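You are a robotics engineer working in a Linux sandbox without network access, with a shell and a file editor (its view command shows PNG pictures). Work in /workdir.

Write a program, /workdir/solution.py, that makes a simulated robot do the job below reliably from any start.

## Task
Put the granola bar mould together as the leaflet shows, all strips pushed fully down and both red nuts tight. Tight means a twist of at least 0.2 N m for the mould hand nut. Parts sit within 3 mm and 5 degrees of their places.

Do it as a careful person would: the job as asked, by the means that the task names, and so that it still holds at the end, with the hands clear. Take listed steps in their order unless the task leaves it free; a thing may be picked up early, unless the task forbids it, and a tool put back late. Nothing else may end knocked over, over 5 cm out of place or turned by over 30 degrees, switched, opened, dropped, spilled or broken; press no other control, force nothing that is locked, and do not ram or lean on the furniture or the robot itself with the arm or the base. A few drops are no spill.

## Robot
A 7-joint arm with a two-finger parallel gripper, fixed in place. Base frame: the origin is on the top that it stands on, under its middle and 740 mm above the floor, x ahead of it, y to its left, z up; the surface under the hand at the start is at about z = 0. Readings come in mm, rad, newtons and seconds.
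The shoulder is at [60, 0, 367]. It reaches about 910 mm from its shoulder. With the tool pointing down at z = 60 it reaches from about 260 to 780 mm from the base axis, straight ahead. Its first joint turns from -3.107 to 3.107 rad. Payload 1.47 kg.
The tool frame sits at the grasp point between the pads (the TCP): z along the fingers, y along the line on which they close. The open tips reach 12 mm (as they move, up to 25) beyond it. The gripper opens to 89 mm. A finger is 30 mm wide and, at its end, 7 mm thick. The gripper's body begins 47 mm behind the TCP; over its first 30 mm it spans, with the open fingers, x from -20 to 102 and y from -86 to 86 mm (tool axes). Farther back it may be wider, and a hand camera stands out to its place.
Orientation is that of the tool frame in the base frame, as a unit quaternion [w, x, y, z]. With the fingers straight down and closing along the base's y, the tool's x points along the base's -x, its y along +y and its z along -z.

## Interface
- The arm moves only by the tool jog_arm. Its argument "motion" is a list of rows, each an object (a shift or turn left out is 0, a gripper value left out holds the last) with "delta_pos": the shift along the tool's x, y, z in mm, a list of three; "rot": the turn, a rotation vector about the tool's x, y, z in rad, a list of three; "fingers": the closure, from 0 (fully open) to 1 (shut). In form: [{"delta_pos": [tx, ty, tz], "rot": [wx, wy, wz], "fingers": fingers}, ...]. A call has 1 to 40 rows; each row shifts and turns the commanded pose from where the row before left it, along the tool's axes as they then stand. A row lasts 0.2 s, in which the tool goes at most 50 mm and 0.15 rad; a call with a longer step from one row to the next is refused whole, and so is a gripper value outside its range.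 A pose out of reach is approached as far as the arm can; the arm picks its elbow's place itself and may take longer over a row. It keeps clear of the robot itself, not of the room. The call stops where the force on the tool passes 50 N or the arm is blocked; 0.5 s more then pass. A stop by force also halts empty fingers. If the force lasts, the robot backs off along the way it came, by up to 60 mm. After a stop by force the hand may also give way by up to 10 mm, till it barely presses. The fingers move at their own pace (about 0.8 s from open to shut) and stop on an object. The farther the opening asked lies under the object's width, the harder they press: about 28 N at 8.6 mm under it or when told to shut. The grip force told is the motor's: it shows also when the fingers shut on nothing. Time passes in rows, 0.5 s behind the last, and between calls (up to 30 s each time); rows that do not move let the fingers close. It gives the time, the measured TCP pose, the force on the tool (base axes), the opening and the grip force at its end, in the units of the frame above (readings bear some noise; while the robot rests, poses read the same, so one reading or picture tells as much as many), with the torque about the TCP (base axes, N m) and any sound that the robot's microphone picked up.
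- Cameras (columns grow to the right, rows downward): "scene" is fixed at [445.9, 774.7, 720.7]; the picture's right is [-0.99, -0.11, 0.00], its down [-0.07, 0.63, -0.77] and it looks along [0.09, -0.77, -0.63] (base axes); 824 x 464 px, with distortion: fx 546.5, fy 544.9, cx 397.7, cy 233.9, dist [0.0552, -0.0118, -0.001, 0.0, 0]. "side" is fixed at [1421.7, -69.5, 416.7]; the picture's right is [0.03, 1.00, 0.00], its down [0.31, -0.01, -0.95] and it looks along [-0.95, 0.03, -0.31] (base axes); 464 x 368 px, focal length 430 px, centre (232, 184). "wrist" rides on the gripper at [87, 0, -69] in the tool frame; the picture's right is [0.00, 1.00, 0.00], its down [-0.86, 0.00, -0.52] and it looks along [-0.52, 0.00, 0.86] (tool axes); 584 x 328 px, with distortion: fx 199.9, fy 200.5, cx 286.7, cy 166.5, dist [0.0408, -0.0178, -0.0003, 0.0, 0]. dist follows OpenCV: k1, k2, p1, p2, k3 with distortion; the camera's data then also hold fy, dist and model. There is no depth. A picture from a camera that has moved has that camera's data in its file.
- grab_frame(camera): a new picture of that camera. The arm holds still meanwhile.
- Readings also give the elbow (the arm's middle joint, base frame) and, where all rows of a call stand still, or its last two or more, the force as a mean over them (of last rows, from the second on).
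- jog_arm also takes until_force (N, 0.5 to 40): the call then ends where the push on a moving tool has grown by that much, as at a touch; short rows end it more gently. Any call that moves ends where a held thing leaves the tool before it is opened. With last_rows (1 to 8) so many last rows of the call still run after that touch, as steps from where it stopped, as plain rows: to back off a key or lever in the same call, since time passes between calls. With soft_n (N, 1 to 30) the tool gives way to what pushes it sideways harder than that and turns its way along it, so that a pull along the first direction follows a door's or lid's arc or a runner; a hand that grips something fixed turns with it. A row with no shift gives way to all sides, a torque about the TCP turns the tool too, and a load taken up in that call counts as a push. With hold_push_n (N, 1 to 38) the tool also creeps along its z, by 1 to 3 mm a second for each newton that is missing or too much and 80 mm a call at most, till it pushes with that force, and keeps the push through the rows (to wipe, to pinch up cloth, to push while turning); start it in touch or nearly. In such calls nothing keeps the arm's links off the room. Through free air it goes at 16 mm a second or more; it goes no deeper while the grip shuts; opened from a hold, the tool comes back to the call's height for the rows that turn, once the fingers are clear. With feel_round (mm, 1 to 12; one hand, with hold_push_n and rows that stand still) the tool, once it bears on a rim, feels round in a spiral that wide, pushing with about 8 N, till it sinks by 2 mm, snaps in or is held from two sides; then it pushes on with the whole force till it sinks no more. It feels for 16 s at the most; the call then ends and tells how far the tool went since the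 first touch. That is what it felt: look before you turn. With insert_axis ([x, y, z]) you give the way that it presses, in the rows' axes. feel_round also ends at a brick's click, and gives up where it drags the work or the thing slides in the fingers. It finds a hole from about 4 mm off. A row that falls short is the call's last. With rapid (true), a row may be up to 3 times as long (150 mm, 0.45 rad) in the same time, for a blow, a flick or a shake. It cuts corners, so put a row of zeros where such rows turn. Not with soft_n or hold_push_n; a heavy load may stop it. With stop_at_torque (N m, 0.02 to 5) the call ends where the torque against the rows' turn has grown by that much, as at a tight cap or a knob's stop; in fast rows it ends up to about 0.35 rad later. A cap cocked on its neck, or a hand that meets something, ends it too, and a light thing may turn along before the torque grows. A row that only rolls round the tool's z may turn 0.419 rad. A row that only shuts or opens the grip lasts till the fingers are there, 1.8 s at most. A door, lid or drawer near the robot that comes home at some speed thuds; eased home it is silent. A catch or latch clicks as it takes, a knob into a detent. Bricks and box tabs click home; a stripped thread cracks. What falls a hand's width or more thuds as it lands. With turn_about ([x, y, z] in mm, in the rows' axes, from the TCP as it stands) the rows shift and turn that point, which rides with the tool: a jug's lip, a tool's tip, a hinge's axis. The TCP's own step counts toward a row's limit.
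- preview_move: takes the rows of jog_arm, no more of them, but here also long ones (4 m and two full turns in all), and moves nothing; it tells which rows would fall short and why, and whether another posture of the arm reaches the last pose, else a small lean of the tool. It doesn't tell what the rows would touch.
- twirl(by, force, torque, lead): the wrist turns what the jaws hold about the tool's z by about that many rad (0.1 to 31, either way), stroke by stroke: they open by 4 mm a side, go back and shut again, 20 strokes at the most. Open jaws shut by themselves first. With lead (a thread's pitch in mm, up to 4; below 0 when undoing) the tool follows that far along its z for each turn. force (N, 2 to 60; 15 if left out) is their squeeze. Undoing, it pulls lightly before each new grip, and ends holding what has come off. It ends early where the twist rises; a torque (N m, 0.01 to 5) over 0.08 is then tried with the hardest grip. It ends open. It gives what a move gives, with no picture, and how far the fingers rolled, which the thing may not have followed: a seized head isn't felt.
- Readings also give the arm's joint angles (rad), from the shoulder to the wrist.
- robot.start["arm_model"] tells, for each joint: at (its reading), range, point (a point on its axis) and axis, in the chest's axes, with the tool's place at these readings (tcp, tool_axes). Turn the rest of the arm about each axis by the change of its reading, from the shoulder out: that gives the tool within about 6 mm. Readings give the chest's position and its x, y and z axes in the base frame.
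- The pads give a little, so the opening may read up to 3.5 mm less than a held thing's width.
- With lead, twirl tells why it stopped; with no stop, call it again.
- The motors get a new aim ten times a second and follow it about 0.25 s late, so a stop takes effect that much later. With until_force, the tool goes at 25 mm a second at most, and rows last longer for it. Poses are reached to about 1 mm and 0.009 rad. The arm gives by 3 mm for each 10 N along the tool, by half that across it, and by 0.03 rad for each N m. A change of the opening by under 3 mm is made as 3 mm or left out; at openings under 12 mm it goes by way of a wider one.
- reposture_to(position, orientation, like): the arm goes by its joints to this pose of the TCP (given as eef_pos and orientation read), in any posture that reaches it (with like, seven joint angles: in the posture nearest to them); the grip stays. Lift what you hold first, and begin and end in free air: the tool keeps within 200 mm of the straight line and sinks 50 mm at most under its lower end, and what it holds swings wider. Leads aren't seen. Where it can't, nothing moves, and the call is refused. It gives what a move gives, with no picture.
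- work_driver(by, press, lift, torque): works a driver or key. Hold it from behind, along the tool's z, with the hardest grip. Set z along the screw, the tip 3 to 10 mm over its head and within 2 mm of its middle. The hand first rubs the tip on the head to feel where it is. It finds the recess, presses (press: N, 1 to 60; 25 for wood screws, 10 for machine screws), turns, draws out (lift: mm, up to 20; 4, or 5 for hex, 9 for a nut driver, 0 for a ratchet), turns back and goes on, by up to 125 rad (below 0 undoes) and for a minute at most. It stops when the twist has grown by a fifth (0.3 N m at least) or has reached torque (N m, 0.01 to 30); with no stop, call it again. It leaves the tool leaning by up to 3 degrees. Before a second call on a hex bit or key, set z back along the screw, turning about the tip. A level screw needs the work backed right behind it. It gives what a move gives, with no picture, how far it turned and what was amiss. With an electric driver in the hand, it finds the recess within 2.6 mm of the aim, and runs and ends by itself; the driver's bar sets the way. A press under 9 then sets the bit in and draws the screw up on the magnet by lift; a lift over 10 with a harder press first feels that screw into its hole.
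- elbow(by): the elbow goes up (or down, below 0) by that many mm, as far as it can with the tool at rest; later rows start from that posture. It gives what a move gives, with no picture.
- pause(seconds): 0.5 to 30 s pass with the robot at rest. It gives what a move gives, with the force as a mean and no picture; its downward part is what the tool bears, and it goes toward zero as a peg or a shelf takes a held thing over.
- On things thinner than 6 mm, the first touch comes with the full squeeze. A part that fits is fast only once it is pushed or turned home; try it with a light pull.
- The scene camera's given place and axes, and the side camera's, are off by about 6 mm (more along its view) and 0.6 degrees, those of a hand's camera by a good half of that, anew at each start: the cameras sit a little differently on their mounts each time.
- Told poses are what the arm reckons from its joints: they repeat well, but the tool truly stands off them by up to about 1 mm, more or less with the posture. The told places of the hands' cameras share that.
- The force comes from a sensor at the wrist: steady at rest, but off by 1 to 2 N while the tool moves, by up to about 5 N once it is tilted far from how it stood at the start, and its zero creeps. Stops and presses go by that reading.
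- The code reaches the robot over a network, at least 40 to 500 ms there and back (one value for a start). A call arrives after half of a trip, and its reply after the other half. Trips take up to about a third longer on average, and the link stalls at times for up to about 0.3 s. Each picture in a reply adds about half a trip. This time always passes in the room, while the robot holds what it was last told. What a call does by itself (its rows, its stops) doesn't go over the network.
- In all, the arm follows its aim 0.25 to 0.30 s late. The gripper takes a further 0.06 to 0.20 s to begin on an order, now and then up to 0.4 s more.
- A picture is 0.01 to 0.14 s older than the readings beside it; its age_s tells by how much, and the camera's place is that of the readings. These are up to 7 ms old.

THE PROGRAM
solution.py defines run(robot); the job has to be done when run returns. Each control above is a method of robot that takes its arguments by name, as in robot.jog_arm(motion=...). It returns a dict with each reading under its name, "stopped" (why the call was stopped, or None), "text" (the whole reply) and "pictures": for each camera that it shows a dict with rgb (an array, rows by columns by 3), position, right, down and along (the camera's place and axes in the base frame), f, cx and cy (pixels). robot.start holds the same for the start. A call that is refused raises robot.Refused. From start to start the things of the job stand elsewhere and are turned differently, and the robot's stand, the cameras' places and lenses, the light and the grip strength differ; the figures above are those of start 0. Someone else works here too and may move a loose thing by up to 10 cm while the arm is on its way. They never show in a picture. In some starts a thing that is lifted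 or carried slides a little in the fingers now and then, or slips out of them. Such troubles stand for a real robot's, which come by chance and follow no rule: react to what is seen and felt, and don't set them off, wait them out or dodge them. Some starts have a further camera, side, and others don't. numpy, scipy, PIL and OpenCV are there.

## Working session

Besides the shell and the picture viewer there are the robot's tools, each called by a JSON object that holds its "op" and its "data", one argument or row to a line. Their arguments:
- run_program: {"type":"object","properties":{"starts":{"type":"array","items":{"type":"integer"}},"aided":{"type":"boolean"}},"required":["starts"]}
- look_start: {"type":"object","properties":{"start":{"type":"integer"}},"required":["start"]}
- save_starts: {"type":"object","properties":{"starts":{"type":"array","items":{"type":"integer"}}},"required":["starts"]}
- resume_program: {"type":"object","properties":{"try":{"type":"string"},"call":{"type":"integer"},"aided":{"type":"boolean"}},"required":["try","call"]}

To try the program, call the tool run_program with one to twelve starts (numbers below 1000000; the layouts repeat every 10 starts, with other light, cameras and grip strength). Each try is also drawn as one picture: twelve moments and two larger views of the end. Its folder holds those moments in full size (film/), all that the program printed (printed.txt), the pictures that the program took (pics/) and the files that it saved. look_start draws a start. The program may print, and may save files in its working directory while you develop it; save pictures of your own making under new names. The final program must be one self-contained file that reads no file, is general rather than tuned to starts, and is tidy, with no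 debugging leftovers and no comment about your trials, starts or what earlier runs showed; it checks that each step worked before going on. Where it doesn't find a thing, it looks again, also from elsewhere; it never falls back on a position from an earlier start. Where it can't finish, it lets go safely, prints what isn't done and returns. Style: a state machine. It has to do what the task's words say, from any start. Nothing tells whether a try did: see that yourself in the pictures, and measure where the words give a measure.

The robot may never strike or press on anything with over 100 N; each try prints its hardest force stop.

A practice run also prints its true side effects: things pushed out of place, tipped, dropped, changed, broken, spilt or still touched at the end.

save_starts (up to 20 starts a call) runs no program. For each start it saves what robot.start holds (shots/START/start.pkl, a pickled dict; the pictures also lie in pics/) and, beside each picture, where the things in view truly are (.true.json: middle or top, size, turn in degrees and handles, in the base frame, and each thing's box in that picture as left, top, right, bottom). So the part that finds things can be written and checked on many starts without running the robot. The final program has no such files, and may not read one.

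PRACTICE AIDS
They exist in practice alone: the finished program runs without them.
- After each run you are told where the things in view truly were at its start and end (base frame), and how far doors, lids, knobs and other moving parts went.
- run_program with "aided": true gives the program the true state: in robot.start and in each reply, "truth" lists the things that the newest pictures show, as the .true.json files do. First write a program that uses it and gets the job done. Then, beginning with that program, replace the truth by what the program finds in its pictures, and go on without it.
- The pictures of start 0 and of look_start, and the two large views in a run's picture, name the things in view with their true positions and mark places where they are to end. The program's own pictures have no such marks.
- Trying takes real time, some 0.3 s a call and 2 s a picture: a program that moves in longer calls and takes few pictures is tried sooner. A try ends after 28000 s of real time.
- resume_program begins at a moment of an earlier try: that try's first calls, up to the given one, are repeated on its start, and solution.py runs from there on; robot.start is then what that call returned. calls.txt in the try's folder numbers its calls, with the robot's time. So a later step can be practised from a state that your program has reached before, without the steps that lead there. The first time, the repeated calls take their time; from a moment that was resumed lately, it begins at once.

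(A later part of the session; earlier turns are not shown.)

```bash
cd /workdir && head -c 29000 src/e_job.py
```

```text
# ---------------------------------------------------------------- the job

SWEEP = ((0, 500), (35, 400), (-22, 700), (5, 700), (55, 480))   # azimuth, distance
LYING = 14          # usual height of a fallen part
CLEAR_BEHIND = 110  # how far from the slab's middle the hand may go towards the leaflet
FLIP_HEIGHT = 275
FLIP_ROLL = 117     # degrees from straight down
STROKE = 3.2        # rad
FIRM_TWIST = 0.4    # N m, aimed at
LEAST_TWIST = 0.28  # N m, accepted
MAX_SETBACKS = 12   # for one part


class State(Enum):
    """Each state but DONE is a method of Assembly that gives the next state."""
    # Once at the start
    SURVEY = auto()
    CALIBRATE = auto()
    # For each part
    SEEK = auto()
    AIM = auto()
    GRASP = auto()
    CARRY = auto()
    SEAT = auto()
    SCREW = auto()
    CHECK = auto()
    # For a part that does not go in
    PUT_BACK = auto()
    # For a fallen strip
    INSPECT = auto()
    SLIDE = auto()
    RETRIEVE = auto()
    LAY_FLAT = auto()
    FLIP = auto()
    STAND = auto()
    # For a fallen nut
    STUDY_NUT = auto()
    TIP_NUT = auto()
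    # At the end
    RETIGHTEN = auto()
    FINISH = auto()
    DONE = auto()


@dataclass
class Hold:
    """Where a part and the hand were when the fingers shut."""
    part_pose: np.ndarray
    place: np.ndarray
    axes: np.ndarray

    def hand_for(self, pose):
        """The hand pose that brings the part to a pose, or to that pose's reverse."""
        heading = azimuth(self.axes[:, 0])
        swing = about_z(outward(heading + pose[3] - self.part_pose[3], pose) - heading)
        return pose[:3] + swing @ (self.place - self.part_pose[:3]), swing @ self.axes


class Assembly:
    def __init__(self, robot):
        self.robot, self.arm = robot, Arm(robot)
        self.eye = None             # the camera's place in the tool's axes
        self.mount = np.zeros(6)    # correction of the camera's told mount
        self.jaw_offset = 0.0       # of a held strip from the TCP, as the camera sees it
        self.table = 0.0            # height
        self.slab = None            # pose of its top
        self.overviews = []
        self.todo, self.placed = list(JOBS), []
        self.last_seen = {}
        self.target = None          # pose of the part to take
        self.doubt = 0.0            # in the target's height
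        self.hold = None
        self.setbacks = 0
        self.upset = set()          # kinds of part that may no longer stand as they were stored
        self.lying = None           # middle and axes of a fallen strip
        self.neighbours = []        # footprints of what stands round it
        self.misses = 0             # grips in a row that did not catch it
        self.tight = False

    def run(self):
        state = State.SURVEY
        while state is not State.DONE:
            try:
                state = getattr(self, state.name.lower())()
            except Dropped:
                state = self.after_drop(state)
            except (Setback, self.robot.Refused) as why:
                state = self.after_setback(state, why)

    @property
    def job(self):
        return self.todo[0]

    @property
    def grip(self):
        grips = self.job.part.grips
        return grips[self.setbacks % len(grips)]

    # ---- troubles

    def retry(self, state):
        """Counts a setback, and gives up after too many."""
        self.setbacks += 1
        return state if self.setbacks < MAX_SETBACKS else State.FINISH

    def after_drop(self, state):
        print(f'{self.job.part.name}: slipped out of the fingers in {state.name}')
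        self.upset.add(self.job.part)
        self.last_seen[self.job.part] = self.arm.place.copy()
        return self.retry(State.SEEK)

    def after_setback(self, state, why):
        """The state from which to try again."""
        print(f'{state.name}: {why}')
        self.setbacks += 1
        if state is State.FINISH:
            return State.DONE
        if self.arm.held_width is not None and state is not State.PUT_BACK:
            if state is not State.SEAT or self.setbacks >= MAX_SETBACKS:
                return State.PUT_BACK
            if self.setbacks % 2:
                return State.CARRY
            # A strip that has fallen may stand upside down.
            return State.LAY_FLAT if self.job.part in self.upset.intersection(STRIPS) else State.PUT_BACK
        if self.setbacks >= MAX_SETBACKS:
            return State.FINISH
        if state in (State.SURVEY, State.CALIBRATE):
            return State.SURVEY
        if not self.todo:
            return State.RETIGHTEN
        if self.setbacks > 1 or state in (State.SCREW, State.CHECK):
            self.upset.add(self.job.part)
        if state in (State.AIM, State.GRASP, State.SLIDE, State.RETRIEVE) and self.job.part in STRIPS:
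            return State.INSPECT
        return State.SEEK

    # ---- looking

    def seat_pose(self, job, du=0.0, dv=0.0):
        return vec(*on(self.slab, job.u + du, job.v + dv, job.part.seated - SLAB_TOP),
                   self.slab[3] + 90 * job.part.crosswise)

    def look(self, screens=()):
        view = View(self.robot.grab_frame(camera='wrist')['pictures']['wrist'], self.mount, screens)
        self.eye = (view.place - self.arm.place) @ self.arm.axes
        return view

    def look_from(self, place, axes, screens=()):
        self.arm.travel(within_reach(place, axes), axes)
        return self.look(screens)

    def overview(self, point, twist=0):
        """A picture from high up, with the point near its middle."""
        self.arm.lift_clear(LOOKOUT - 60)
        distance = float(np.clip(math.hypot(*point[:2]) - 50, 340, 680))
        place = about_z(azimuth(point)) @ vec(distance, 0, LOOKOUT)
        return self.look_from(place, hand_axes(azimuth(point) + twist, 20))

    def sweep(self):
        for heading, distance in SWEEP:
            yield self.overview(about_z(heading) @ vec(distance, 0, 0))

    def set_slab(self, pose):
        """Of the two headings that fit the slab, keeps the one whose v points towards the robot."""
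        self.slab = vec(*pose[:2], self.table + SLAB_TOP, outward(pose[3] - 90, pose) + 90)

    def screens(self):
        """Boxes round the parts in the mould, a little larger than they are."""
        return [(self.seat_pose(job) + vec(0, 0, 1, 0), job.part.face.length + 5, job.part.face.width + 5,
                 30 if job.part.seated < 55 else 10) for job in self.placed]

    def watch_slab(self):
        """Measures the slab's pose anew, and finds it again if it has been moved."""
        for _ in range(3):
            place = at_height(on(self.slab, 0, 12), TRAVEL + 10)
            view = self.look_from(place, hand_axes(self.slab[3] - 90), self.screens())
            match = fit([view], SLAB, self.slab, slack=0.3)
            shift = apart(match.pose, self.slab)
            if match.support[0] > 0.45 and match.support[2:4].max() > 0.5 and shift < 4:
                self.set_slab(match.pose if shift > 1 else (match.pose + self.slab) / 2)
                return
            for twist in (None, 0, 50):
                view = view if twist is None else self.overview(self.slab, twist)
                found = [fit([view], SLAB, pose, slack=0.3)
                         for pose, _ in view.search(SLAB, self.slab[2], self.slab, 160, count=3, least=0.3)]
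                found = [match for match in found if np.sort(match.support)[1] > 0.4]
                if found:
                    self.set_slab(found[0].pose)
                    break
        raise Setback('the slab is not clearly in view')

    def is_placed(self, part, view, pose):
        """Whether a sighting is in line with a part of that kind that is already in the mould."""
        for job in self.placed:
            seat = self.seat_pose(job)
            seen = pose[:3] + (view.place - pose[:3]) * (seat[2] - 6 - pose[2]) / (view.place[2] - pose[2])
            along, across, _ = np.abs((seen - seat[:3]) @ about_z(seat[3]))
            parallel = part.face.disc or abs(wrap(pose[3] - seat[3], 180)) < 10
            if job.part is part and parallel and along < part.face.length / 2 + 5 and across < 16:
                return True
        return False

    def standing(self, part, view):
        """Poses of the loose parts of a kind that stand upright, each with the doubt in its height."""
        heights, doubt = [part.stored], 1.5
        if part in self.upset and part not in STRIPS:
            heights, doubt = [] if part is NUT else [part.stored, part.seated, part.seated + 25], 8
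        found = [match for z in heights
                 for match in sightings(view, part.face, self.table + z, view.place, 350, doubt)
                 if not self.is_placed(part, view, match.pose)]
        return [(match.pose, doubt) for match in sorted(found, key=lambda match: -match.score)]

    def fallen(self, part, view, centre, radius):
        """Patches of the loose strips or nuts, however they lie."""
        if part in (PLATE, BAR):
            return []
        found = patches(view, part.face.colour, part.size, self.table + LYING, centre, radius)
        if part is RAIL:        # the slab's marble and the steel bar are just as pale
            bar = self.last_seen.get(BAR, self.slab)
            found = [patch for patch in found if apart(patch.pose, self.slab) > 85 and apart(patch.pose, bar) > 85]
        found = [patch for patch in found if not self.is_placed(part, view, patch.pose)]
        return sorted(found, key=lambda patch: apart(patch.pose, self.slab) > 190)

    def patch_from(self, camera, axes, rise):
        """The target's patch, if it shows, with the camera over a point and as low as is safe."""
        part, pose = self.job.part, self.target
        z = rise + (160 if apart(pose, self.slab) < 220 else 120)
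        view = self.look_from(at_height(camera - axes @ self.eye, z), axes)
        found = self.fallen(part, view, pose, part.face.length / 2 + 80)
        found = [patch for patch in found if apart(patch.pose, pose) < 50]
        return min(found, key=lambda patch: apart(patch.pose, pose), default=None)

    def take_aim(self, pose, doubt=1.5):
        self.target = self.last_seen[self.job.part] = pose
        self.doubt = doubt

    # ---- the assembly itself

    def survey(self):
        """Looks over the table for the slab and for a first place of each kind of part."""
        arm = self.arm
        arm.lift_clear(LOOKOUT + 40)
        arm.fingers(FULL_OPENING)
        arm.unwind(0)
        parts, slabs, best = {job.part for job in self.todo}, [], {}
        self.overviews = []
        for view in self.sweep():
            self.overviews.append(view)
            slabs += sightings(view, BARE_SLAB, self.table + SLAB_TOP, view.place, 400, slack=5, least=0.35)
            for part in parts:
                for match in sightings(view, part.face, self.table + part.stored, view.place, 400, slack=5):
                    if part not in best or match.score > best[part].score:
                        best[part] = match
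            if slabs and len(best) == len(parts) and len(self.overviews) >= 3:
                break
        if not slabs:
            raise Setback('the slab is not in view')
        self.set_slab(max(slabs, key=lambda match: match.score).pose)
        self.last_seen = {part: match.pose for part, match in best.items()}
        return State.CALIBRATE

    def calibrate(self):
        """Feels the slab's height, then finds its pose and the camera's true mount together."""
        arm = self.arm
        across, radial = self.slab[3] - 90, azimuth(self.slab)
        arm.travel(at_height(on(self.slab, 0, -26), TRAVEL), hand_axes(across))
        top = self.feel_top(self.slab[2], margin=30)
        if top is None or abs(top - SLAB_TOP) > 15:
            raise Setback('the slab is not where it was seen')
        self.table = top - SLAB_TOP
        arm.lift_clear()
        arm.fingers(FULL_OPENING)
        along = outward(self.slab[3], self.slab)
        views = [self.look_from(at_height(on(self.slab, u, v), z), hand_axes(heading, pitch))
                 for u, v, z, heading, pitch in (
                     (0, 12, 180, across, 0), (150, -30, 250, across, 10), (60, -30, 230, radial + 85, 0),
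                     (-150, -30, 250, across, 10), (-60, -30, 230, radial - 95, 0), (-25, 0, 180, along, 0))]
        found = sightings(views[0], BARE_SLAB, top, self.slab, 130, slack=5, least=0.35)
        if not found:
            raise Setback('the slab is not in view')
        match = fit(views, BARE_SLAB, vec(*found[0].pose[:2], top, found[0].pose[3]), slack=0.1,
                    reaches=(8, 6, 4, 3, 2), calibrate=True)
        views += self.overviews if apart(match.pose, self.slab) < 15 else []
        views[0].mount = match.mount
        match = fit(views, BARE_SLAB, match.pose, slack=0.1, reaches=(2.5, 2, 1.5, 1.5), calibrate=True)
        if match.support[4:10].mean() < 0.5:
            raise Setback('the pictures of the slab do not agree')
        self.mount = match.mount
        self.set_slab(match.pose)
        self.setbacks = 0
        return State.SEEK

    def seek(self):
        """Finds a loose part: round its last place, then over the whole table."""
        part = self.job.part
        self.arm.lift_clear()
        self.arm.fingers(FULL_OPENING)
        if part is PLATE:       # once held, it hides the slab
            self.watch_slab()
        hint = self.last_seen.get(part)
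        nearby = (self.overview(hint, twist) for twist in (0, 60, -60) if hint is not None)
        for view in itertools.chain(nearby, self.sweep()):
            standing = self.standing(part, view)
            if not standing:
                self.upset.add(part)
            fallen = self.fallen(part, view, view.place, 420) if part in self.upset else []
            astray = [patch for patch in fallen if all(apart(patch.pose, pose) > 15 for pose, _ in standing)
                      and (self.setbacks < 4 or apart(patch.pose, self.slab) < 190)]
            if standing and not astray:
                self.take_aim(*standing[0])
                return State.AIM
            if fallen:
                self.take_aim((astray or fallen)[0].pose)
                return State.STUDY_NUT if part is NUT else State.INSPECT
        self.setbacks += 2
        raise Setback(f'no loose {part.name} is in view')

    def grasp_axes(self, part, pose):
        """A round part is taken another way round at each try, and sideways on near the robot."""
        swings = (0, -45, 85, 45) if math.hypot(*pose[:2]) > 400 else (-85, 85, -60, 60)
        heading = azimuth(pose) + swings[self.setbacks % 4] if part.face.disc else outward(pose[3], pose)
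        return hand_axes(heading, lean_for(pose[:3] + about_z(heading)[:, 0] * self.grip))

    def aim(self):
        """Measures the part from close by, with the camera over its outer end."""
        part, pose = self.job.part, self.target
        axes = self.grasp_axes(part, pose)
        end = pose[:3] + about_z(azimuth(axes[:, 0]))[:, 0] * (part.face.length / 2 - 5)
        place = end - axes @ self.eye
        place[2] = TRAVEL if apart(pose, self.slab) < 200 else pose[2] + 80 + part.face.length / 10
        view = self.look_from(place, axes)
        found = sightings(view, part.face, pose[2], pose, 24, self.doubt)
        found = [match for match in found if match.support[2:].max() > 0.6]
        if not found:
            raise Setback(f'the {part.name} is no longer where it was seen')
        self.target = min(found, key=lambda match: apart(match.pose, pose)).pose
        return State.GRASP

    def grasp(self):
        """Takes the part, and checks by the opening and by a picture that it is held."""
        arm, part, pose = self.arm, self.job.part, self.target.copy()
        if abs(pose[2] - self.table - part.stored) < 2.5:
            pose[2] = self.table + part.stored
        axes = self.grasp_axes(part, pose)
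        tips = pose[:3] + about_z(azimuth(axes[:, 0]))[:, 0] * self.grip - UP * part.depth
        place, opening = tcp_for(tips, axes), part.thickness + 16
        arm.fingers(opening)
        arm.move(at_height(place, arm.aim[2]), axes, settle=0)
        arm.move(place + UP * (part.depth + part.crown + 35), axes)
        if arm.descend(place[2], force=7, step=3):
            if arm.place[2] > place[2] + part.depth + part.crown - 6:
                raise Setback(f'the fingers met something over the {part.name}')
            arm.rise(2)
        for _ in range(3):
            arm.fingers(0)
            if arm.width < part.thickness + 3:
                break
            arm.fingers(opening)    # something else is between the pads as well
            arm.rise(2.5)
        held = fit([self.look()], part.face, pose, slack=1, reaches=(5, 3, 2))
        if abs(arm.width - part.thickness) > 3 or not (part.face.disc or held.support[:2].mean() > 0.25):
            arm.fingers(opening)
            raise Setback(f'the fingers did not shut on the {part.name}')
        # The pads have centred and turned the part; along them it is where it was measured.
        side, heading = arm.axes[:, 1], azimuth(arm.axes[:, 0])
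        if part in STRIPS:
            self.jaw_offset += (np.clip((held.pose[:3] - arm.place) @ side, -1.5, 1.5) - self.jaw_offset) / 2
        pose[:3] += side * (self.jaw_offset - (pose[:3] - arm.place) @ side)
        pose[3] = held.pose[3] if part is PLATE and abs(wrap(held.pose[3] - heading, 180)) < 3 else heading
        self.hold = Hold(pose, arm.place.copy(), arm.axes.copy())
        arm.held_width = arm.width
        arm.rise(22)
        if math.hypot(*pose[:2]) < 300:     # it may reach under the edge of the robot's stand
            arm.move(arm.aim + about_z(azimuth(pose))[:, 0] * 70, step=20, settle=0)
        return State.CARRY

    def carry(self):
        """Brings the part over the slab and sees that the slab is still in its place."""
        if self.job.part is not PLATE:
            self.watch_slab()
        return State.SEAT

    def seat(self):
        """Rests the part beside its seat, which levels it and tells its height, then lowers it in."""
        arm, job, part = self.arm, self.job, self.job.part
        place, axes = self.hold.hand_for(self.seat_pose(job, *job.rest))
        level = place[2] + part.entry
        arm.travel(at_height(place, max(TRAVEL, level + 45)), axes)
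        if not (arm.descend(level + 20, force=8, step=4.5) or arm.descend(level - 8, force=8)):
            raise Setback(f'the {part.name} found no rest beside its seat')
        if arm.place[2] > level + part.depth + part.crown:
            raise Setback(f'something is in the way of the {part.name}')
        level = arm.place[2]
        home = level - part.entry
        for du, dv in ((0, 0), (1.5, 1.5), (-1.5, -1.5), (1.5, -1.5), (-1.5, 1.5)):
            arm.move(at_height(arm.aim, level + 4), step=8, settle=0)
            place, axes = self.hold.hand_for(self.seat_pose(job, du, dv))
            arm.move(at_height(place, level + 4), axes)
            arm.descend(home - 4, force=5)
            if arm.place[2] > home + 1.5:
                arm.push(10, seconds=4)
            if arm.place[2] < home + (6 if part is NUT else 1.5):
                break
        else:
            arm.rise(level + 5 - arm.place[2], step=4)
            raise Setback(f'the {part.name} does not go into its seat')
        if part is NUT:
            return State.SCREW
        arm.fingers(part.thickness + 14)
        return State.CHECK

    def grip_nut(self, stud):
        """Takes a new grip on the nut with the wrist wound back, and gives the twist's zero."""
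        arm, heading = self.arm, azimuth(stud) + 92
        arm.fingers(NUT.thickness + 11)
        arm.roll(-math.radians(wrap(heading - azimuth(arm.aim_axes[:, 0]) - 90) + 90), step=0.4)
        arm.move(at_height(stud, self.table + BAR.seated + 4 + TIP), hand_axes(heading), step=12)
        zero = arm.reply['torque'][2]
        arm.fingers(0)
        if abs(arm.width - NUT.thickness) > 3:
            arm.fingers(NUT.thickness + 14)
            raise Setback('the nut is not on its stud')
        return zero

    def tighten(self, stud):
        """Turns the nut in small steps, after which the hand does not spring back and undo it."""
        arm, zero, twist = self.arm, self.grip_nut(stud), 0.0
        for _ in range(20):
            arm.roll(0.06, step=0.06)
            twist = max(twist, arm.reply['torque'][2] - zero)
            if twist > FIRM_TWIST:
                break
        arm.fingers(NUT.thickness + 14)
        print(f'nut turned with {twist:.2f} N m')
        return twist > LEAST_TWIST

    def run_down(self, stud):
        for _ in range(20):
            self.grip_nut(stud)
            stopped = self.arm.roll(STROKE, step=0.3, lead=THREAD_PITCH, stop_at_torque=0.25)
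            if stopped and self.tighten(stud):
                return
        self.arm.fingers(NUT.thickness + 14)
        raise Setback('the nut does not come tight')

    def screw(self):
        self.run_down(self.seat_pose(self.job))
        return State.CHECK

    def retighten(self):
        """Goes over the first nut again, now that the second has drawn the bar down."""
        self.watch_slab()
        stud = self.seat_pose(self.placed[-2])
        self.arm.travel(at_height(stud, TRAVEL), hand_axes(azimuth(stud)))
        if not self.tighten(stud):
            self.run_down(stud)
        self.tight = True
        return State.FINISH

    def feel_top(self, expected, margin=10):
        """Presses with shut fingers on what is under the hand and gives its height."""
        arm = self.arm
        arm.move(at_height(arm.aim, expected + TIP + margin), step=25)
        arm.fingers(0)
        return arm.place[2] - TIP if arm.descend(expected + TIP - margin / 2 - 3, force=8, step=1) else None

    def check(self):
        """Presses the part down and feels that it lies at its proper height."""
        arm, job, part = self.arm, self.job, self.job.part
        seat = self.seat_pose(job)
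        heading = outward(seat[3], seat)
        expected = self.table + (NUT_TIGHT if part is NUT else part.seated + part.crown)
        spot = seat[:3] + about_z(heading)[:, 0] * min(part.grips[0], 0)
        arm.move(at_height(arm.aim, expected + TIP + 25), step=15, settle=0)
        arm.move(at_height(spot, arm.aim[2]), hand_axes(heading), settle=0)
        top = self.feel_top(expected, margin=14)
        if top is not None and top > expected + 2:
            arm.push(18, seconds=3)
            top = arm.place[2] - TIP
        arm.rise(10)
        if top is None or abs(top - expected) > 2.2:
            self.last_seen[part] = seat
            raise Setback(f'the {part.name} does not lie at its proper height')
        print(f'{part.name} is in place')
        self.placed.append(self.todo.pop(0))
        self.setbacks = 0
        return State.SEEK if self.todo else State.RETIGHTEN

    # ---- standing a fallen strip up again

    def bench(self, height):
        """A point over the bare table by the slab's free long side."""
        return on(self.slab, 0, -SLAB.width / 2 - 46, height - SLAB_TOP)

    def on_bench(self, point):
        return apart(point, self.bench(0)) < 80

    def inspect(self):
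        """Finds how a strip lies, from its outlines in several pictures; shadows may spoil some."""
        part, pose = self.job.part, self.target
        self.arm.lift_clear()
        self.arm.fingers(FULL_OPENING)
        if apart(pose, self.slab) < 220:
            self.watch_slab()
        heading, behind = outward(pose[3], pose), about_z(self.slab[3])[:, 1]
        outlines = []
        for shift, rise in ((0, 0), (50, 0), (-50, 0), (-85, 50), (85, 50), (0, 50), (120, 100), (-120, 100)):
            camera = pose[:3] + about_z(heading) @ vec(15, shift, 0)
            camera -= behind * max((camera - self.slab[:3]) @ behind - CLEAR_BEHIND, 0)
            patch = self.patch_from(camera, hand_axes(heading, 20), rise + 15 * (self.setbacks % 3))
            outlines += [patch] if patch else []
            if len(outlines) == 4:
                break
        if len(outlines) < 3:
            raise Setback(f'the {part.name} is no longer where it was seen')
        middle, heading, pitch, roll, miss = fit_box(part.size, outlines, heading)
        if miss > 2:
            raise Setback(f'the pictures of the {part.name} do not agree')
        self.upset.add(part)
        self.lying = middle, tilted(heading, pitch, roll)
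        self.take_aim(vec(*middle + UP * part.size[1] / 2, heading))
        if abs(roll) > 80 and abs(pitch) < 3 and self.setbacks < 4:
            return State.AIM
        self.neighbours = self.standing_round(outlines[0].view, middle)
        return State.RETRIEVE if self.roomy_places() else State.SLIDE

    def standing_round(self, view, middle):
        """Footprints of the slab and of the strips that stand round a fallen one."""
        aside, found = about_z(self.target[3])[:, 1], [footprint(self.slab, SLAB.length, SLAB.width)]
        if overlap(footprint(self.target, 1, 1), found[0]):
            return []
        for kind in STRIPS:
            for match in sightings(view, kind.face, self.table + kind.stored, middle, 110):
                itself = kind is self.job.part and abs((match.pose[:3] - middle) @ aside) < kind.size[1] / 2
                if match.pose[2] > middle[2] + 4 and not itself and not self.is_placed(kind, view, match.pose):
                    found.append(footprint(match.pose, kind.face.length, kind.thickness))
        return found

    def in_the_way(self, along):
        """The neighbours that the fingers would meet at this place along the fallen strip."""
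        fingers = footprint([*on(self.target, along), self.target[3]], PAD_WIDTH + 2, self.job.part.size[1] + 40)
        return [other for other in self.neighbours if overlap(fingers, other)]

    def roomy_places(self):
        """Places along the fallen strip with room for the fingers, in the order to try them."""
        end = self.job.part.size[0] / 2 - 8
        places = [along for along in np.roll((0, -end, 12, end, -12), -self.misses) if not self.in_the_way(along)]
        return sorted(places, key=abs) if self.on_bench(self.target) else places

    def slide(self):
        """Draws the strip, under the fingertips, out from between others or away from the slab."""
        arm, middle, heading = self.arm, self.lying[0], self.target[3]
        ahead, aside, _ = about_z(heading).T
        gap, width = min((((middle[:2] - place) @ aside[:2], size[1]) for place, size, _ in self.in_the_way(0)),
                         key=lambda neighbour: abs(neighbour[0]))
        away = aside * np.sign(gap)
        shift = away * 35 if width == SLAB.width else -ahead * 55
        tips = middle + away * 5 + ahead * 15
        axes = hand_axes(heading, lean_for(tips))
        level = tcp_for(tips, axes)
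        arm.fingers(0)
        arm.travel(level + UP * 45, axes)
        if not arm.descend(level[2] - 8, force=3):
            raise Setback(f'the {self.job.part.name} is no longer where it was seen')
        arm.drag(shift, force=5)
        arm.rise(30, step=6)
        self.take_aim(vec(*middle + shift, heading))
        return self.retry(State.INSPECT)

    def straddle(self, middle, lie):
        """Lowers the open fingers round a fallen strip, feeling along it for a place with room."""
        arm, part, side = self.arm, self.job.part, about_z(self.target[3])[:, 1]
        section = corners(part.size * vec(0, 1, 1), vec(0, 0, 0), lie)
        top, (first, *others) = section[:, 2].max(), self.roomy_places()
        middle[2] = max(middle[2], self.table + top)
        arm.fingers(np.ptp(section @ side) + 12)
        tries = [(first, across) for across in np.roll((0, 4, -4), self.misses)] + [(other, 0) for other in others]
        self.misses += 1
        for along, across in tries:
            tips = middle + lie[:, 0] * along + side * across + UP * top
            axes = hand_axes(self.target[3], lean_for(tips))
            level = tcp_for(tips, axes)
            arm.move(at_height(level, arm.aim[2]), axes, settle=0)
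            arm.move(level + UP * 40, axes)
            if arm.descend(level[2] - min(2 * top + 3, 16), force=4) or arm.reply['ft_force'][2] > 2:
                arm.rebase()
                arm.rise(1.5)
            if arm.place[2] < level[2] - 2:
                return along
            arm.rise(level[2] + 40 - arm.aim[2])
        raise Setback(f'the fingers find no room beside the {part.name}')

    def retrieve(self):
        """Takes a fallen strip, whether the fingers catch it by its edges or by its faces."""
        arm, part, (middle, lie) = self.arm, self.job.part, self.lying
        along = self.straddle(middle, lie)
        start, opening, unloaded = arm.aim.copy(), arm.width, arm.reply['ft_force'][2]
        for higher in (4, 8, 12):
            arm.fingers(0)
            arm.move(arm.aim + UP * 7, step=3)
   
```

```bash
cd /workdir && tail -c +29001 src/e_job.py; cat mk.sh; for s in 166 167 170; do echo $s; awk '{c=substr($4,1,1); printf "%s", (c=="j"?".":toupper(c)); if (NR%100==0) printf "\n"}' runs/050_start$s/calls.txt; echo; done
```

```text
         if arm.reply['ft_force'][2] > unloaded - 2:
                break
            arm.move(arm.aim - UP * 7, step=3)      # the pads have caught the tray as well
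            arm.fingers(opening)
            arm.move(start + UP * higher)
        if not part.thickness - 2 < arm.width < part.size[1] + 2.5:
            arm.fingers(opening)
            raise Setback(f'the fingers did not shut on the {part.name}')
        self.hold, arm.held_width, self.misses = Hold(self.target, start, arm.axes.copy()), arm.width, 0
        arm.rise(15)
        by_the_tips = start[2] < self.table + TIP + 3 and arm.width > part.size[1] - 2
        return State.FLIP if self.on_bench(middle) and by_the_tips and along == 0 else State.LAY_FLAT

    def lay_flat(self):
        """Lets the strip sink flat on the table, from where the very tips can take it by its edges."""
        arm, part, hold = self.arm, self.job.part, self.hold
        heading = outward(self.slab[3], self.slab)
        axes, spot = turn(about_z(self.slab[3])[:, 0] * math.radians(25)) @ hand_axes(heading), self.bench(0)
        tips = hold.place + hold.axes[:, 2] * TIP
        along = (tips - hold.part_pose[:3]) @ about_z(azimuth(hold.axes[:, 0]))[:, 0]
        arm.travel(spot + axes[:, 0] * along - axes[:, 2] * TIP + UP * 50, axes)
        arm.descend(spot[2] + TIP - 5, force=4, step=2)
        arm.rise(4)
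        arm.fingers(part.size[1] + 8)
        arm.rise(30, step=6)
        self.take_aim(vec(*spot + UP * LYING, heading))
        return self.retry(State.INSPECT)

    def slotted_side(self, part):
        """The sign of the tool's y towards the slots of a strip that is held flat."""
        arm, view, dips = self.arm, self.look(), []
        for side in (1, -1):
            line = np.array([(x, side * (part.size[1] / 2 - 7), TIP + 1 - part.thickness) for x in range(-8, 66)])
            pixels = view.project(arm.place + line @ arm.axes.T)
            level = view.sample(pixels[None])[0] @ vec(*part.face.colour.weights)
            dips.append((np.minimum(level[:-14], level[14:]) - level[7:-7]).max())
        return 1 if dips[0] > dips[1] else -1

    def flip(self):
        """Stands the strip on the lower pad with the fingers pointing up, where it tips onto its face."""
        arm, part = self.arm, self.job.part
        place = at_height(self.slab[:3] + about_z(outward(self.slab[3], self.slab))[:, 0] * 170, FLIP_HEIGHT)
        heading = azimuth(place) + 45
        spin = math.pi if (self.slotted_side(part) > 0) == part.crosswise else 0.0    # foot downwards
        arm.lift_clear(FLIP_HEIGHT)
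        arm.travel(place, hand_axes(heading))
        try:
            arm.reach(arm.arc(place, hand_axes(heading, 0, -FLIP_ROLL)), settle=0)
            arm.roll(-spin, step=0.2)
            for wait in (0, 1, 3):
                if arm.width > part.thickness + 2:
                    arm.loosen(part.size[1] + 6, wait)
            arm.held_width = max(arm.width, part.thickness + 1)
            arm.roll(spin, step=0.2)
        finally:
            arm.reach(arm.arc(place, hand_axes(heading)), settle=0)
        return State.STAND if arm.width < part.thickness + 2 else State.LAY_FLAT

    def stand(self):
        """Lets the strip, now held by its faces, slide down between the pads onto its foot."""
        arm, part = self.arm, self.job.part
        arm.travel(self.bench(TIP + 45), hand_axes(outward(self.slab[3], self.slab)))
        if not arm.descend(self.table + TIP - 4, force=4):
            raise Setback(f'the {part.name} found nothing to stand on')
        arm.rise(1.5)
        for opening in (part.thickness + 8, 0, part.thickness + 14):
            arm.fingers(opening)
        self.take_aim(vec(*self.bench(part.size[1]), self.slab[3]))
        arm.rise(45, step=5)
        arm.lift_clear()
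        arm.fingers(FULL_OPENING)
        return State.AIM

    # ---- righting a fallen nut

    def onto_nut(self, pitch, opening):
        """Lowers the fingers at a fallen nut till they touch something."""
        arm, axes = self.arm, hand_axes(self.target[3], pitch)
        place = self.target[:3] - axes @ vec(-3, 0, TIP - 6)
        arm.fingers(opening)
        arm.travel(at_height(place, TRAVEL if apart(place, self.slab) < 200 else 100), axes)
        if not arm.descend(self.table + TIP - 4, force=4, step=2):
            raise Setback('the fingers found nothing under them')
        arm.rise(1.5)

    def study_nut(self):
        """Sees whether a fallen nut lies on its side; if not, feels whether its knob is on top."""
        arm = self.arm
        arm.lift_clear()
        arm.fingers(FULL_OPENING)
        for rise in (50, 15 * (self.setbacks % 3)):
            patch = self.patch_from(self.target[:3], self.grasp_axes(NUT, self.target), rise)
            if not patch:
                raise Setback('the nut is no longer where it was seen')
            self.take_aim(patch.pose)
        squatness, self.target[3] = patch.squatness()
        if squatness > 1.18:
            return State.TIP_NUT
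        self.target[3] = azimuth(self.grasp_axes(NUT, self.target)[:, 0])
        self.onto_nut(pitch=0, opening=0)
        top = arm.aim[2] - TIP - 1.5
        arm.fingers(NUT.thickness + 16)
        arm.descend(top + TIP - 5.5, force=4)
        arm.fingers(0)
        width = arm.width
        arm.fingers(NUT.thickness + 16)
        arm.rise(25)
        if width < 10:
            raise Setback('the fingers did not shut on the nut')
        if width < NUT.thickness - 3:
            return State.TIP_NUT
        self.target[2] = top
        return State.GRASP

    def tip_nut(self):
        """Turns the nut's far end up by nearly a quarter turn, and sets it down where it once stood."""
        arm, spot = self.arm, self.hold.part_pose
        inward = abs(wrap(self.target[3] - azimuth(self.target))) > 110
        self.onto_nut(pitch=0 if inward else -20, opening=NUT.thickness + 16)
        arm.fingers(0)
        if abs(arm.width - NUT.thickness) > 3:
            arm.fingers(NUT.thickness + 16)
            raise Setback('the fingers did not shut on the nut')
        arm.held_width = arm.width
        arm.rise(22)
        heading = azimuth(spot) + math.copysign(90, wrap(azimuth(spot) - azimuth(self.slab)))
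        arm.travel(at_height(spot, TRAVEL), hand_axes(heading))
        axes = hand_axes(heading, 55)
        arm.travel(at_height(spot, spot[2] + 20) - axes @ vec(-3, 0, TIP - 6), axes)
        arm.descend(self.table, force=3)
        arm.rise(1)
        arm.fingers(NUT.thickness + 10)
        arm.rise(40, step=8)
        self.take_aim(spot.copy())
        return self.retry(State.STUDY_NUT)

    # ---- letting go

    def put_back(self):
        """Sets the held part down where it was taken from or, failing that, where the hand gets to."""
        arm, hold = self.arm, self.hold
        try:
            arm.travel(hold.place + UP * 70, hold.axes)
        except Setback as why:
            print(f'PUT_BACK: {why}')
        arm.descend(hold.place[2] - 4, force=5)
        arm.fingers(arm.width + 14)
        return State.SEEK if self.setbacks < MAX_SETBACKS else State.FINISH

    def finish(self):
        if self.todo:
            print('not done:', ', '.join(job.part.name for job in self.todo))
        elif not self.tight:
            print('not done: the last check that both nuts are tight')
        else:
            print('the mould is put together')
        self.arm.fingers(max(self.arm.width + 10, 20))
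        self.arm.lift_clear(LOOKOUT - 60)
        return State.DONE


def run(robot):
    Assembly(robot).run()
#!/bin/bash
# mk.sh [dev [extra.py]]
cd /workdir; cat src/a_head.py src/b_vision.py src/c_parts.py src/d_arm.py src/e_job.py > solution.py
if [ "$1" = dev ]; then cat dev/wrap.py $2 >> solution.py; fi
python3 -c "import solution"
166
..R.G.G.G.......G.G.G.G.G.G...G..G.....G...G.................G..G.....G...G.................G..G....
.G...G.................G..G.....G...G.................G..G.....G...G.................G..G.....G...G.
................G..G.....G...G..................G..G.....G...G.................G..G.....G...G.......
.........G...RG..G.....G...................G..R.G.....G.....R.G.................G..G.....G...G......
......................................................................................RG..G.....G...
G...................................................................................................
G............................
167
..R.G.G.G.......G.G.G.G.G.G...G..G.....G...G..................................G..G.....G...G........
.........G..G.....G...G.................G..G.....G...G.................G..G.....G...G...............
..G..G.....G...G.................G..G.....G...G.................G..G.....G...G.................G..G.
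....G...G................G...RG..G.....G...................G..R.G.....G.....R.G.................G..G
.....G...G..........................................................................................
...RG..G.....G...G..................................................................................
G.........
170
..R.G.G.G.......G.G.G.G.G.G...G..G.....G...G..................G..G.....G...G.................G..G...
..G...G.................G..G.....G...G.................G..G.....G...G.................G..G.....G...G
.................G..G.....G...G..................G..G.....G...G.................G..G.....G...G......
..........G...RG..G.....G...................G..G.....G....G.................G..G.....G...G..........
....................................................................................RG..G.....G...G.
..................................................................................G.........
```

```bash
cd /workdir && cp solution.py final_v7.py && md5sum solution.py runs/050_start166/solution.py && cat dev/wrap.py && ls dev
```

```text
0c3473c42d2a0b8a92c0f60ab59bdcc3  solution.py
0c3473c42d2a0b8a92c0f60ab59bdcc3  runs/050_start166/solution.py


# ======== development logging (not part of the final program)
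import sys, pickle, time, traceback
np.set_printoptions(precision=2, suppress=True, linewidth=200)
class Spy:
    def __init__(s, robot):
        s._r = robot; s.start = robot.start; s.Refused = robot.Refused; s.log = []; s.n = 0; s.state = ''; s.last = robot.start
    def __getattr__(s, name):
        def f(**kw):
            s.n += 1
            rep = getattr(s._r, name)(**kw)
            if name == 'grab_frame':
                s.log.append(dict(tag=s.state, n=s.n, cam=kw['camera'], pic=rep['pictures'][kw['camera']], p=np.array(s.last['eef_pos']), q=s.last['orientation'], w=s.last['gripper_width'], truth=rep.get('truth'), mount=s.job.mount))
                print('   %d pic %d' % (s.n, len(s.log) - 1))
            elif 'eef_pos' in rep:
                s.last = rep
                print('   %d %s' % (s.n, name if name != 'jog_arm' else len(kw['motion'])), {k: v for k, v in kw.items() if k in ('until_force', 'hold_push_n', 'stop_at_torque')} or '', rep['eef_pos'], 'F', rep['ft_force'], 'Tz', rep['torque'][2], 'w', rep['gripper_width'], 't', rep['time'], 'J', np.round(np.degrees(rep['joint angles'])).astype(int), (rep['stopped'] or '')[:75], rep.get('heard') or '')
            return rep
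        return f
_fit = fit
def fit(views, face, pose, *a, **k):
    m = _fit(views, face, pose, *a, **k)
    if sys._getframe(1).f_code.co_name != 'sightings': print('  fit', sys._getframe(1).f_code.co_name, m.pose, m.support[:6], m.mount * vec(1, 1, 1, 1000, 1000, 1000) if k.get('calibrate') else '')
    return m
_fit_box = fit_box
def fit_box(size, outlines, heading):
    r = _fit_box(size, outlines, heading); print('  box', r[0], np.array(r[1:]), [round(float(p.sharpness), 2) for p in outlines]); return r
_sr = Assembly.standing_round
def _standing_round(self, view, middle):
    r = self.neighbours = _sr(self, view, middle); print('  nb', [np.round([*a, *b, c]).astype(int).tolist() for a, b, c in r], 'places', [int(x) for x in self.roomy_places()]); return r
Assembly.standing_round = _standing_round
def restore(job, n, mount, slab, table, jaw=0.5):
    job.placed, job.todo = JOBS[:n], JOBS[n:]; job.mount = vec(*mount) / vec(1, 1, 1, 1000, 1000, 1000); job.slab = vec(*slab); job.table = table; job.jaw_offset = jaw; job.eye = vec(87, 0, -69)
def run_from(job, state, stop=lambda job, state: False):
    while state is not State.DONE and not stop(job, state):
        try: state = getattr(job, state.name.lower())()
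        except Dropped: state = job.after_drop(state)
        except (Setback, job.robot.Refused) as why: state = job.after_setback(state, why)
def spy_on(cls):
    for st in State:
        if hasattr(cls, st.name.lower()):
            def mk(g, st):
                def h(self):
                    self.robot.state = st.name; print('STATE', st.name, self.todo[0].part.name if self.todo else '', 'call', self.robot.n, self.target if st.name in ("AIM", "GRASP", "INSPECT", "STUDY_NUT", "TIP_NUT") else (self.slab, 'table %.1f jaw %.2f' % (self.table, self.jaw_offset)) if st.name == 'SEAT' else '')
                    return g(self)
                return h
            setattr(cls, st.name.lower(), mk(getattr(cls, st.name.lower()), st))
spy_on(Assembly)
def run(robot):
    out = sys.stdout; sys.stdout = open('out.txt', 'w'); spy = Spy(robot)
    try:
        spy.job = Assembly(spy); dev_main(spy.job)
    except Exception: traceback.print_exc(file=sys.stdout)
    finally:
        pickle.dump(spy.log, open('log.pkl', 'wb')); sys.stdout.close(); sys.stdout = out
        L = [l.rstrip() for l in open('out.txt') if not l.startswith((' ', 'STATE')) and 'is in place' not in l]
        print('\n'.join(L[-14:]))
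def dev_main(job): job.run()
an1.py
base.py
base2.py
cal.pkl
cal0.npy
col.py
d1.py
d2.py
drop.py
ds.py
e1.py
e10.py
e11.py
e12.py
e13.py
e14.py
e2.py
e3.py
e4.py
e5.py
e6.py
e7.py
e8.py
e9.py
fit1.py
geo.py
ik.py
lib.py
mont.py
sh.py
slides.py
sol_v1.py
st.sh
t1.py
t10.py
t11.py
t2.py
t3.py
t4.py
t5.py
t6.py
t7.py
t8.py
t9.py
wrap.py
x1.py
x2.py
x3.py
x4.py
x5.py
x5a.py
x6.py
x7.py
x7a.py
x8.py
```

```bash
cd /workdir && ./mk.sh dev && wc -l solution.py
```

```text
1477 solution.py
```

{"op": "run_program", "data": {
  "starts": [166],
  "aided": true
}}

```text
start 166: the program ran to its end; ended at 1083 s after 604 calls; force stops 0; side effects: none; picture: runs/051_start166/film.png
truly, at the start (base frame, mm): end wall middle [783.0, -182.0, 19.0], turned 129.0 degrees; bar divider middle [758.0, -202.0, 19.0], turned 129.0 degrees; end wall middle [734.0, -221.0, 19.0], turned 129.0 degrees; bar divider middle [710.0, -241.0, 19.0], turned 129.0 degrees; bar divider middle [686.0, -260.0, 19.0], turned 129.0 degrees; bar divider middle [662.0, -280.0, 19.0], turned 129.0 degrees; long rail middle [638.0, -299.0, 22.0], turned 129.0 degrees; long rail middle [614.0, -319.0, 22.0], turned 129.0 degrees; long rail middle [590.0, -338.0, 22.0], turned 129.0 degrees; pressing plate middle [297.0, 158.0, 21.0], turned 141.0 degrees; clamp bar middle [217.0, 82.0, 20.0], turned 141.0 degrees; mould hand nut middle [394.0, 207.0, 14.0], turned 141.0 degrees; mould hand nut middle [324.0, 263.0, 14.0], turned 141.0 degrees; bar mould leaflet middle [305.0, -273.0, 133.0], turned 135.0 degrees; bar mould slab middle [463.0, -74.0, 53.0], turned 135.0 degrees
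truly, at the end (base frame, mm): end wall middle [404.0, -14.0, 37.0], turned -135.0 degrees; bar divider middle [498.0, -108.0, 37.0], turned -135.0 degrees; end wall middle [523.0, -133.0, 37.0], turned -135.0 degrees; bar divider middle [475.0, -85.0, 37.0], turned -135.0 degrees; bar divider middle [452.0, -62.0, 37.0], turned -135.0 degrees; bar divider middle [428.0, -38.0, 37.0], turned -135.0 degrees; long rail middle [463.0, -74.0, 34.0], turned 135.0 degrees; long rail middle [427.0, -111.0, 34.0], turned 135.0 degrees; long rail middle [500.0, -37.0, 34.0], turned 135.0 degrees; pressing plate middle [463.0, -73.0, 62.0], turned 135.0 degrees; clamp bar middle [463.0, -74.0, 83.0], turned 135.0 degrees; mould hand nut middle [540.0, -151.0, 97.0], turned 144.0 degrees; mould hand nut middle [386.0, 3.0, 97.0], turned 111.0 degrees; bar mould slab middle [463.0, -74.0, 53.0], turned 135.0 degrees; bar mould fittings tray middle [273.0, 152.0, 8.0], turned 141.0 degrees; bar mould leaflet middle [305.0, -273.0, 133.0], turned 135.0 degrees
AIM: the arm fell short of its aim (out of reach)
nut turned with 0.45 N m
nut turned with 0.41 N m
nut turned with 0.45 N m
the mould is put together
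```

```bash
cd /workdir && ./mk.sh && md5sum solution.py && ls runs | tail -2
```

```text
0c3473c42d2a0b8a92c0f60ab59bdcc3  solution.py
050_start171
051_start166
```

```bash
cd /workdir && cat > solution.py <<'E'
def run(robot):
    print(robot.start['text'][:900])
E
awk 'NR>=455{printf "%s:%.1f%s ", $1, $2-p, ($4=="jog_arm"?"":substr($4,1,1))} {p=$2}' runs/050_start166/calls.txt; echo; echo; grep -n "STATE RETIGHTEN" -A16 runs/051_start166/out.txt | cut -c1-170; grep -n "nut turned" -B16 runs/051_start166/out.txt | head -36 | cut -c1-200
```

```text
455:2.8 456:1.3 457:2.4 458:1.2 459:1.3 460:3.1 461:1.1 462:2.2 463:1.3 464:1.4 465:0.9 466:0.8 467:0.9 468:1.6 469:1.0 470:0.9 471:0.8 472:0.9 473:0.8 474:0.9 475:2.2 476:1.2 477:1.1 478:1.2 479:1.5 480:4.3 481:0.9 482:1.0 483:1.7 484:1.4 485:2.5 486:0.8 487:1.4r 488:0.2g 489:2.1 490:1.5 491:0.1g 492:1.5 493:1.0 494:1.3 495:4.0 496:1.7 497:0.2g 498:1.1 499:1.6 500:2.7 501:0.2g 502:1.7 503:1.9 504:4.2 505:0.8 506:1.2 507:3.2 508:1.3 509:1.0 510:1.3 511:1.0 512:2.8 513:1.3 514:2.2 515:1.2 516:1.3 517:2.8 518:1.7 519:2.2 520:1.3 521:1.2 522:2.9 523:1.0 524:2.3 525:1.3 526:1.2 527:2.9 528:1.9 529:2.4 530:1.2 531:1.3 532:2.8 533:1.5 534:2.2 535:1.2 536:1.4 537:2.8 538:1.5 539:2.3 540:1.2 541:1.2 542:2.9 543:1.2 544:2.5 545:1.2 546:1.3 547:2.8 548:1.1 549:2.4 550:1.3 551:1.0 552:2.8 553:1.3 554:2.4 555:1.3 556:1.2 557:2.9 558:1.0 559:2.4 560:1.3 561:1.2 562:2.9 563:1.0 564:2.5 565:1.2 566:1.3 567:2.6 568:1.3 569:2.0 570:1.2 571:1.3 572:0.8 573:1.1 574:0.8 575:0.8 576:0.9 577:0.8 578:0.9 579:0.8 580:0.9 581:0.8 582:0.9 583:0.8 584:0.9 585:0.8 586:0.9 587:0.8 588:0.8 589:0.9 590:0.8 591:0.9 592:1.0 593:1.3 594:1.6 595:1.2 596:1.3 597:4.5 598:0.9 599:1.0 600:1.6 601:0.2g 602:2.3 603:1.2 604:1.7 605:2.2 606:1.3 607:0.9 608:1.6 609:0.9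 610:0.8 611:0.9 612:0.8 613:0.9 614:0.8 615:0.8 616:0.9 617:0.8 618:0.9 619:0.8 620:0.8 621:0.9 622:0.8 623:0.8 624:0.9 625:0.8 626:0.9 627:1.8 628:1.2 629:1.9 

716:STATE RETIGHTEN  call 587 
717-   588 2  [540.4, -150.6, 179.9] F [-0.1, 0.6, 0.8] Tz 0.03 w 0.0 t 1062.7 J [  2  19 -20 120  10  42 -70]  
718-   589 5  [454.1, -81.9, 189.5] F [-0.2, 0.6, 1.1] Tz 0.02 w 0.0 t 1064.3 J [  9   1 -20 142   0  38 -57]  
719-   590 pic 62
720-  fit watch_slab [463.2  -73.42  21.06 135.19] [1.   0.08 0.66 0.61] 
721-   591 8  [386.4, 3.6, 179.8] F [-0.3, 0.4, 0.9] Tz 0.02 w 0.0 t 1066.9 J [ 10 -12 -10 157  -4  35   3]  
722-   592 1  [386.4, 3.6, 179.8] F [-0.2, 0.4, 0.8] Tz 0.03 w 36.8 t 1068.2 J [ 10 -12 -10 157  -4  35   3]  
723-   593 5  [386.2, 3.9, 180.3] F [-0.2, 0.5, 0.8] Tz 0.03 w 36.8 t 1069.8 J [ 21 -13 -22 157  -8  35 -86]  
724-   594 8  [385.6, 3.8, 115.2] F [-0.1, 0.6, 0.8] Tz 0.03 w 36.8 t 1072.1 J [ 24   2 -23 159   2  19 -93]  
725-   595 1  [385.7, 3.8, 115.3] F [-0.2, 0.8, 0.7] Tz 0.01 w 26.7 t 1073.3 J [ 24   2 -23 159   2  19 -93]  
726-   596 1  [385.7, 3.9, 115.1] F [0.5, 0.5, 1.1] Tz 0.22 w 26.7 t 1074.2 J [ 24   2 -23 159   2  19 -90]  
727-   597 1  [385.8, 3.9, 114.8] F [-0.2, 0.4, 1.0] Tz 0.16 w 26.7 t 1075.0 J [ 24   2 -23 159   2  19 -87]  
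728-   598 1  [385.7, 4.1, 114.6] F [1.2, 0.8, 1.0] Tz 0.14 w 26.4 t 1075.9 J [ 24   2 -23 159   2  19 -83]  
729-   599 1  [385.8, 4.2, 114.5] F [2.0, 0.8, 1.1] Tz 0.13 w 26.1 t 1076.8 J [ 24   2 -23 159   2  19 -80]  
730-   600 1  [385.9, 4.3, 114.5] F [0.7, 2.6, 1.1] Tz 0.32 w 25.5 t 1077.7 J [ 24   2 -23 159   3  19 -78]  
731-   601 1  [385.8, 3.7, 114.5] F [0.5, 1.9, 1.1] Tz 0.48 w 26.1 t 1078.5 J [ 24   2 -23 159   4  19 -75]  
732-   602 1  [385.7, 3.6, 115.3] F [-0.3, 0.5, 1.1] Tz 0.03 w 40.0 t 1079.8 J [ 24   2 -23 159   3  19 -74]  
581-   467 1  [386.0, 3.1, 112.5] F [-0.1, 0.4, 0.9] Tz 0.03 w 36.8 t 864.9 J [  4   2  -3 158   1  19  91]  
582-   468 9  [386.7, 3.6, 112.4] F [0.4, 0.5, 0.8] Tz 0.04 w 36.8 t 867.3 J [ -5   3   5 158  -1  19 -91]  
583-   469 3  [386.2, 3.6, 113.3] F [-0.1, 0.2, 0.8] Tz 0.04 w 36.8 t 868.5 J [ -5   2   5 158  -1  20 -91]  
584-   470 1  [385.9, 3.5, 113.3] F [-1.5, 0.3, 2.5] Tz 0.0 w 26.4 t 870.0 J [ -5   2   5 158  -1  20 -91]  
585-   471 11 {'stop_at_torque': 0.25} [385.9, 2.7, 113.2] F [0.8, -1.8, 0.7] Tz -0.24 w 26.1 t 871.0 J [ -4   2   4 158  -1  20 -81] stopped in row 3: the torque grew by the amount asked; the command
586-   472 1  [385.7, 3.6, 113.2] F [-0.1, 0.4, 0.8] Tz 0.02 w 36.8 t 872.2 J [ -4   2   5 158  -1  20 -81]  
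587-   473 1  [385.7, 3.7, 113.1] F [0.0, 0.2, 0.7] Tz 0.02 w 36.8 t 873.1 J [ -5   2   5 158  -1  20 -92]  
588-   474 3  [385.8, 4.8, 114.9] F [0.2, 0.4, 0.8] Tz 0.03 w 36.8 t 874.3 J [ -4   2   5 158  -1  20 -92]  
589-   475 1  [385.9, 4.8, 115.0] F [-0.2, 0.2, 1.6] Tz 0.0 w 26.7 t 875.6 J [ -4   2   5 158  -1  20 -92]  
590-   476 1  [386.0, 4.9, 114.7] F [0.2, 0.4, 0.8] Tz 0.18 w 26.7 t 876.4 J [ -4   2   5 158  -1  20 -89]  
591-   477 1  [385.9, 4.9, 114.4] F [1.8, 0.3, 0.9] Tz 0.17 w 26.4 t 877.4 J [ -4   2   5 158  -1  20 -85]  
592-   478 1  [386.0, 4.6, 114.2] F [1.1, 0.4, -2.1] Tz 0.05 w 26.1 t 879.0 J [ -4   2   5 158   0  20 -82]  
593-   479 1  [386.1, 4.9, 114.2] F [1.4, 0.7, -3.2] Tz 0.24 w 26.1 t 879.9 J [ -4   2   5 158   0  19 -79]  
594-   480 1  [386.3, 5.2, 114.3] F [1.4, 2.8, -3.5] Tz 0.43 w 25.5 t 880.8 J [ -4   2   5 158   0  19 -76]  
595-   481 1  [386.3, 4.8, 114.3] F [1.4, 2.9, -3.9] Tz 0.48 w 26.1 t 881.6 J [ -4   2   5 158   0  19 -73]  
596-   482 1  [386.3, 4.9, 113.4] F [0.0, 0.3, 0.9] Tz 0.03 w 40.0 t 883.9 J [ -4   2   4 158  -1  19 -71]  
597:nut turned with 0.45 N m
--
691-   566 9  [540.8, -150.1, 112.8] F [-0.1, 0.8, 1.0] Tz 0.02 w 37.7 t 1028.2 J [  -4   27  -13  121   11   34 -102]  
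692-   567 3  [540.2, -150.2, 113.4] F [-0.1, 0.6, 1.0] Tz 0.03 w 37.7 t 1029.6 J [  -4   27  -13  121   11   34 -101]  
693-   568 1  [540.2, -150.3, 113.4] F [0.0, 0.6, 1.0] Tz 0.02 w 26.4 t 1030.6 J [  -4   27  -13  121   11   34 -101]  
694-   569 11 {'stop_at_torque': 0.25} [540.1, -151.3, 112.8] F [-0.8, -1.7, 3.3] Tz 0.04 w 26.4 t 1033.5 J [ 28  38 -47 118  43  42  61]  
695-   570 1  [540.4, -150.3, 112.1] F [-0.2, 0.4, 1.1] Tz 0.02 w 37.1 t 1034.7 J [ 28  38 -47 118  43  42  61]  
696-   571 9  [540.9, -150.1, 112.5] F [0.0, 0.5, 1.2] Tz 0.03 w 37.1 t 1037.2 J [  -4   27  -13  121   10   33 -101]  
697-   572 3  [540.8, -150.4, 113.4] F [-0.1, 0.5, 1.0] Tz 0.03 w 37.1 t 1038.4 J [  -4   27  -13  121   10   33 -101]  
698-   573 1  [540.4, -150.2, 113.4] F [-1.3, 0.9, 1.3] Tz 0.05 w 26.1 t 1039.7 J [  -4   27  -13  121   10   33 -101]  
699-   574 11 {'stop_at_torque': 0.25} [540.3, -150.9, 112.9] F [-0.9, 0.9, 1.0] Tz -0.02 w 26.1 t 1042.4 J [ 23  35 -41 119  36  39  29] stopped in row 11: the torque grew by the amount asked; the co
700-   575 1  [540.6, -151.2, 113.2] F [-0.1, 0.6, 1.0] Tz 0.03 w 36.8 t 1043.4 J [ 23  35 -41 119  36  39  29]  
701-   576 7  [540.0, -151.3, 113.4] F [-0.2, 0.4, 1.1] Tz 0.02 w 36.8 t 1045.5 J [  -6   27  -12  121   10   33 -101]  
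702-   577 3  [540.2, -150.5, 115.1] F [0.0, 0.6, 0.8] Tz 0.03 w 36.8 t 1046.7 J [  -5   27  -12  121   10   33 -101]  
703-   578 1  [540.2, -150.5, 115.1] F [-1.3, 0.8, 1.6] Tz 0.03 w 25.5 t 1047.9 J [  -5   27  -12  121   10   33 -101]  
704-   579 1  [540.2, -150.4, 115.0] F [-0.3, 0.0, 0.9] Tz 0.43 w 25.5 t 1048.8 J [ -5  27 -12 121  10  33 -98]  
705-   580 1  [540.2, -150.3, 114.9] F [-0.1, 0.3, 1.0] Tz 0.44 w 26.1 t 1049.6 J [ -3  27 -15 121  12  34 -97]  
706-   581 1  [540.2, -150.4, 114.9] F [-0.2, 0.2, 1.1] Tz 0.03 w 40.0 t 1050.7 J [ -2  27 -15 121  12  34 -96]  
707:nut turned with 0.41 N m
--
```

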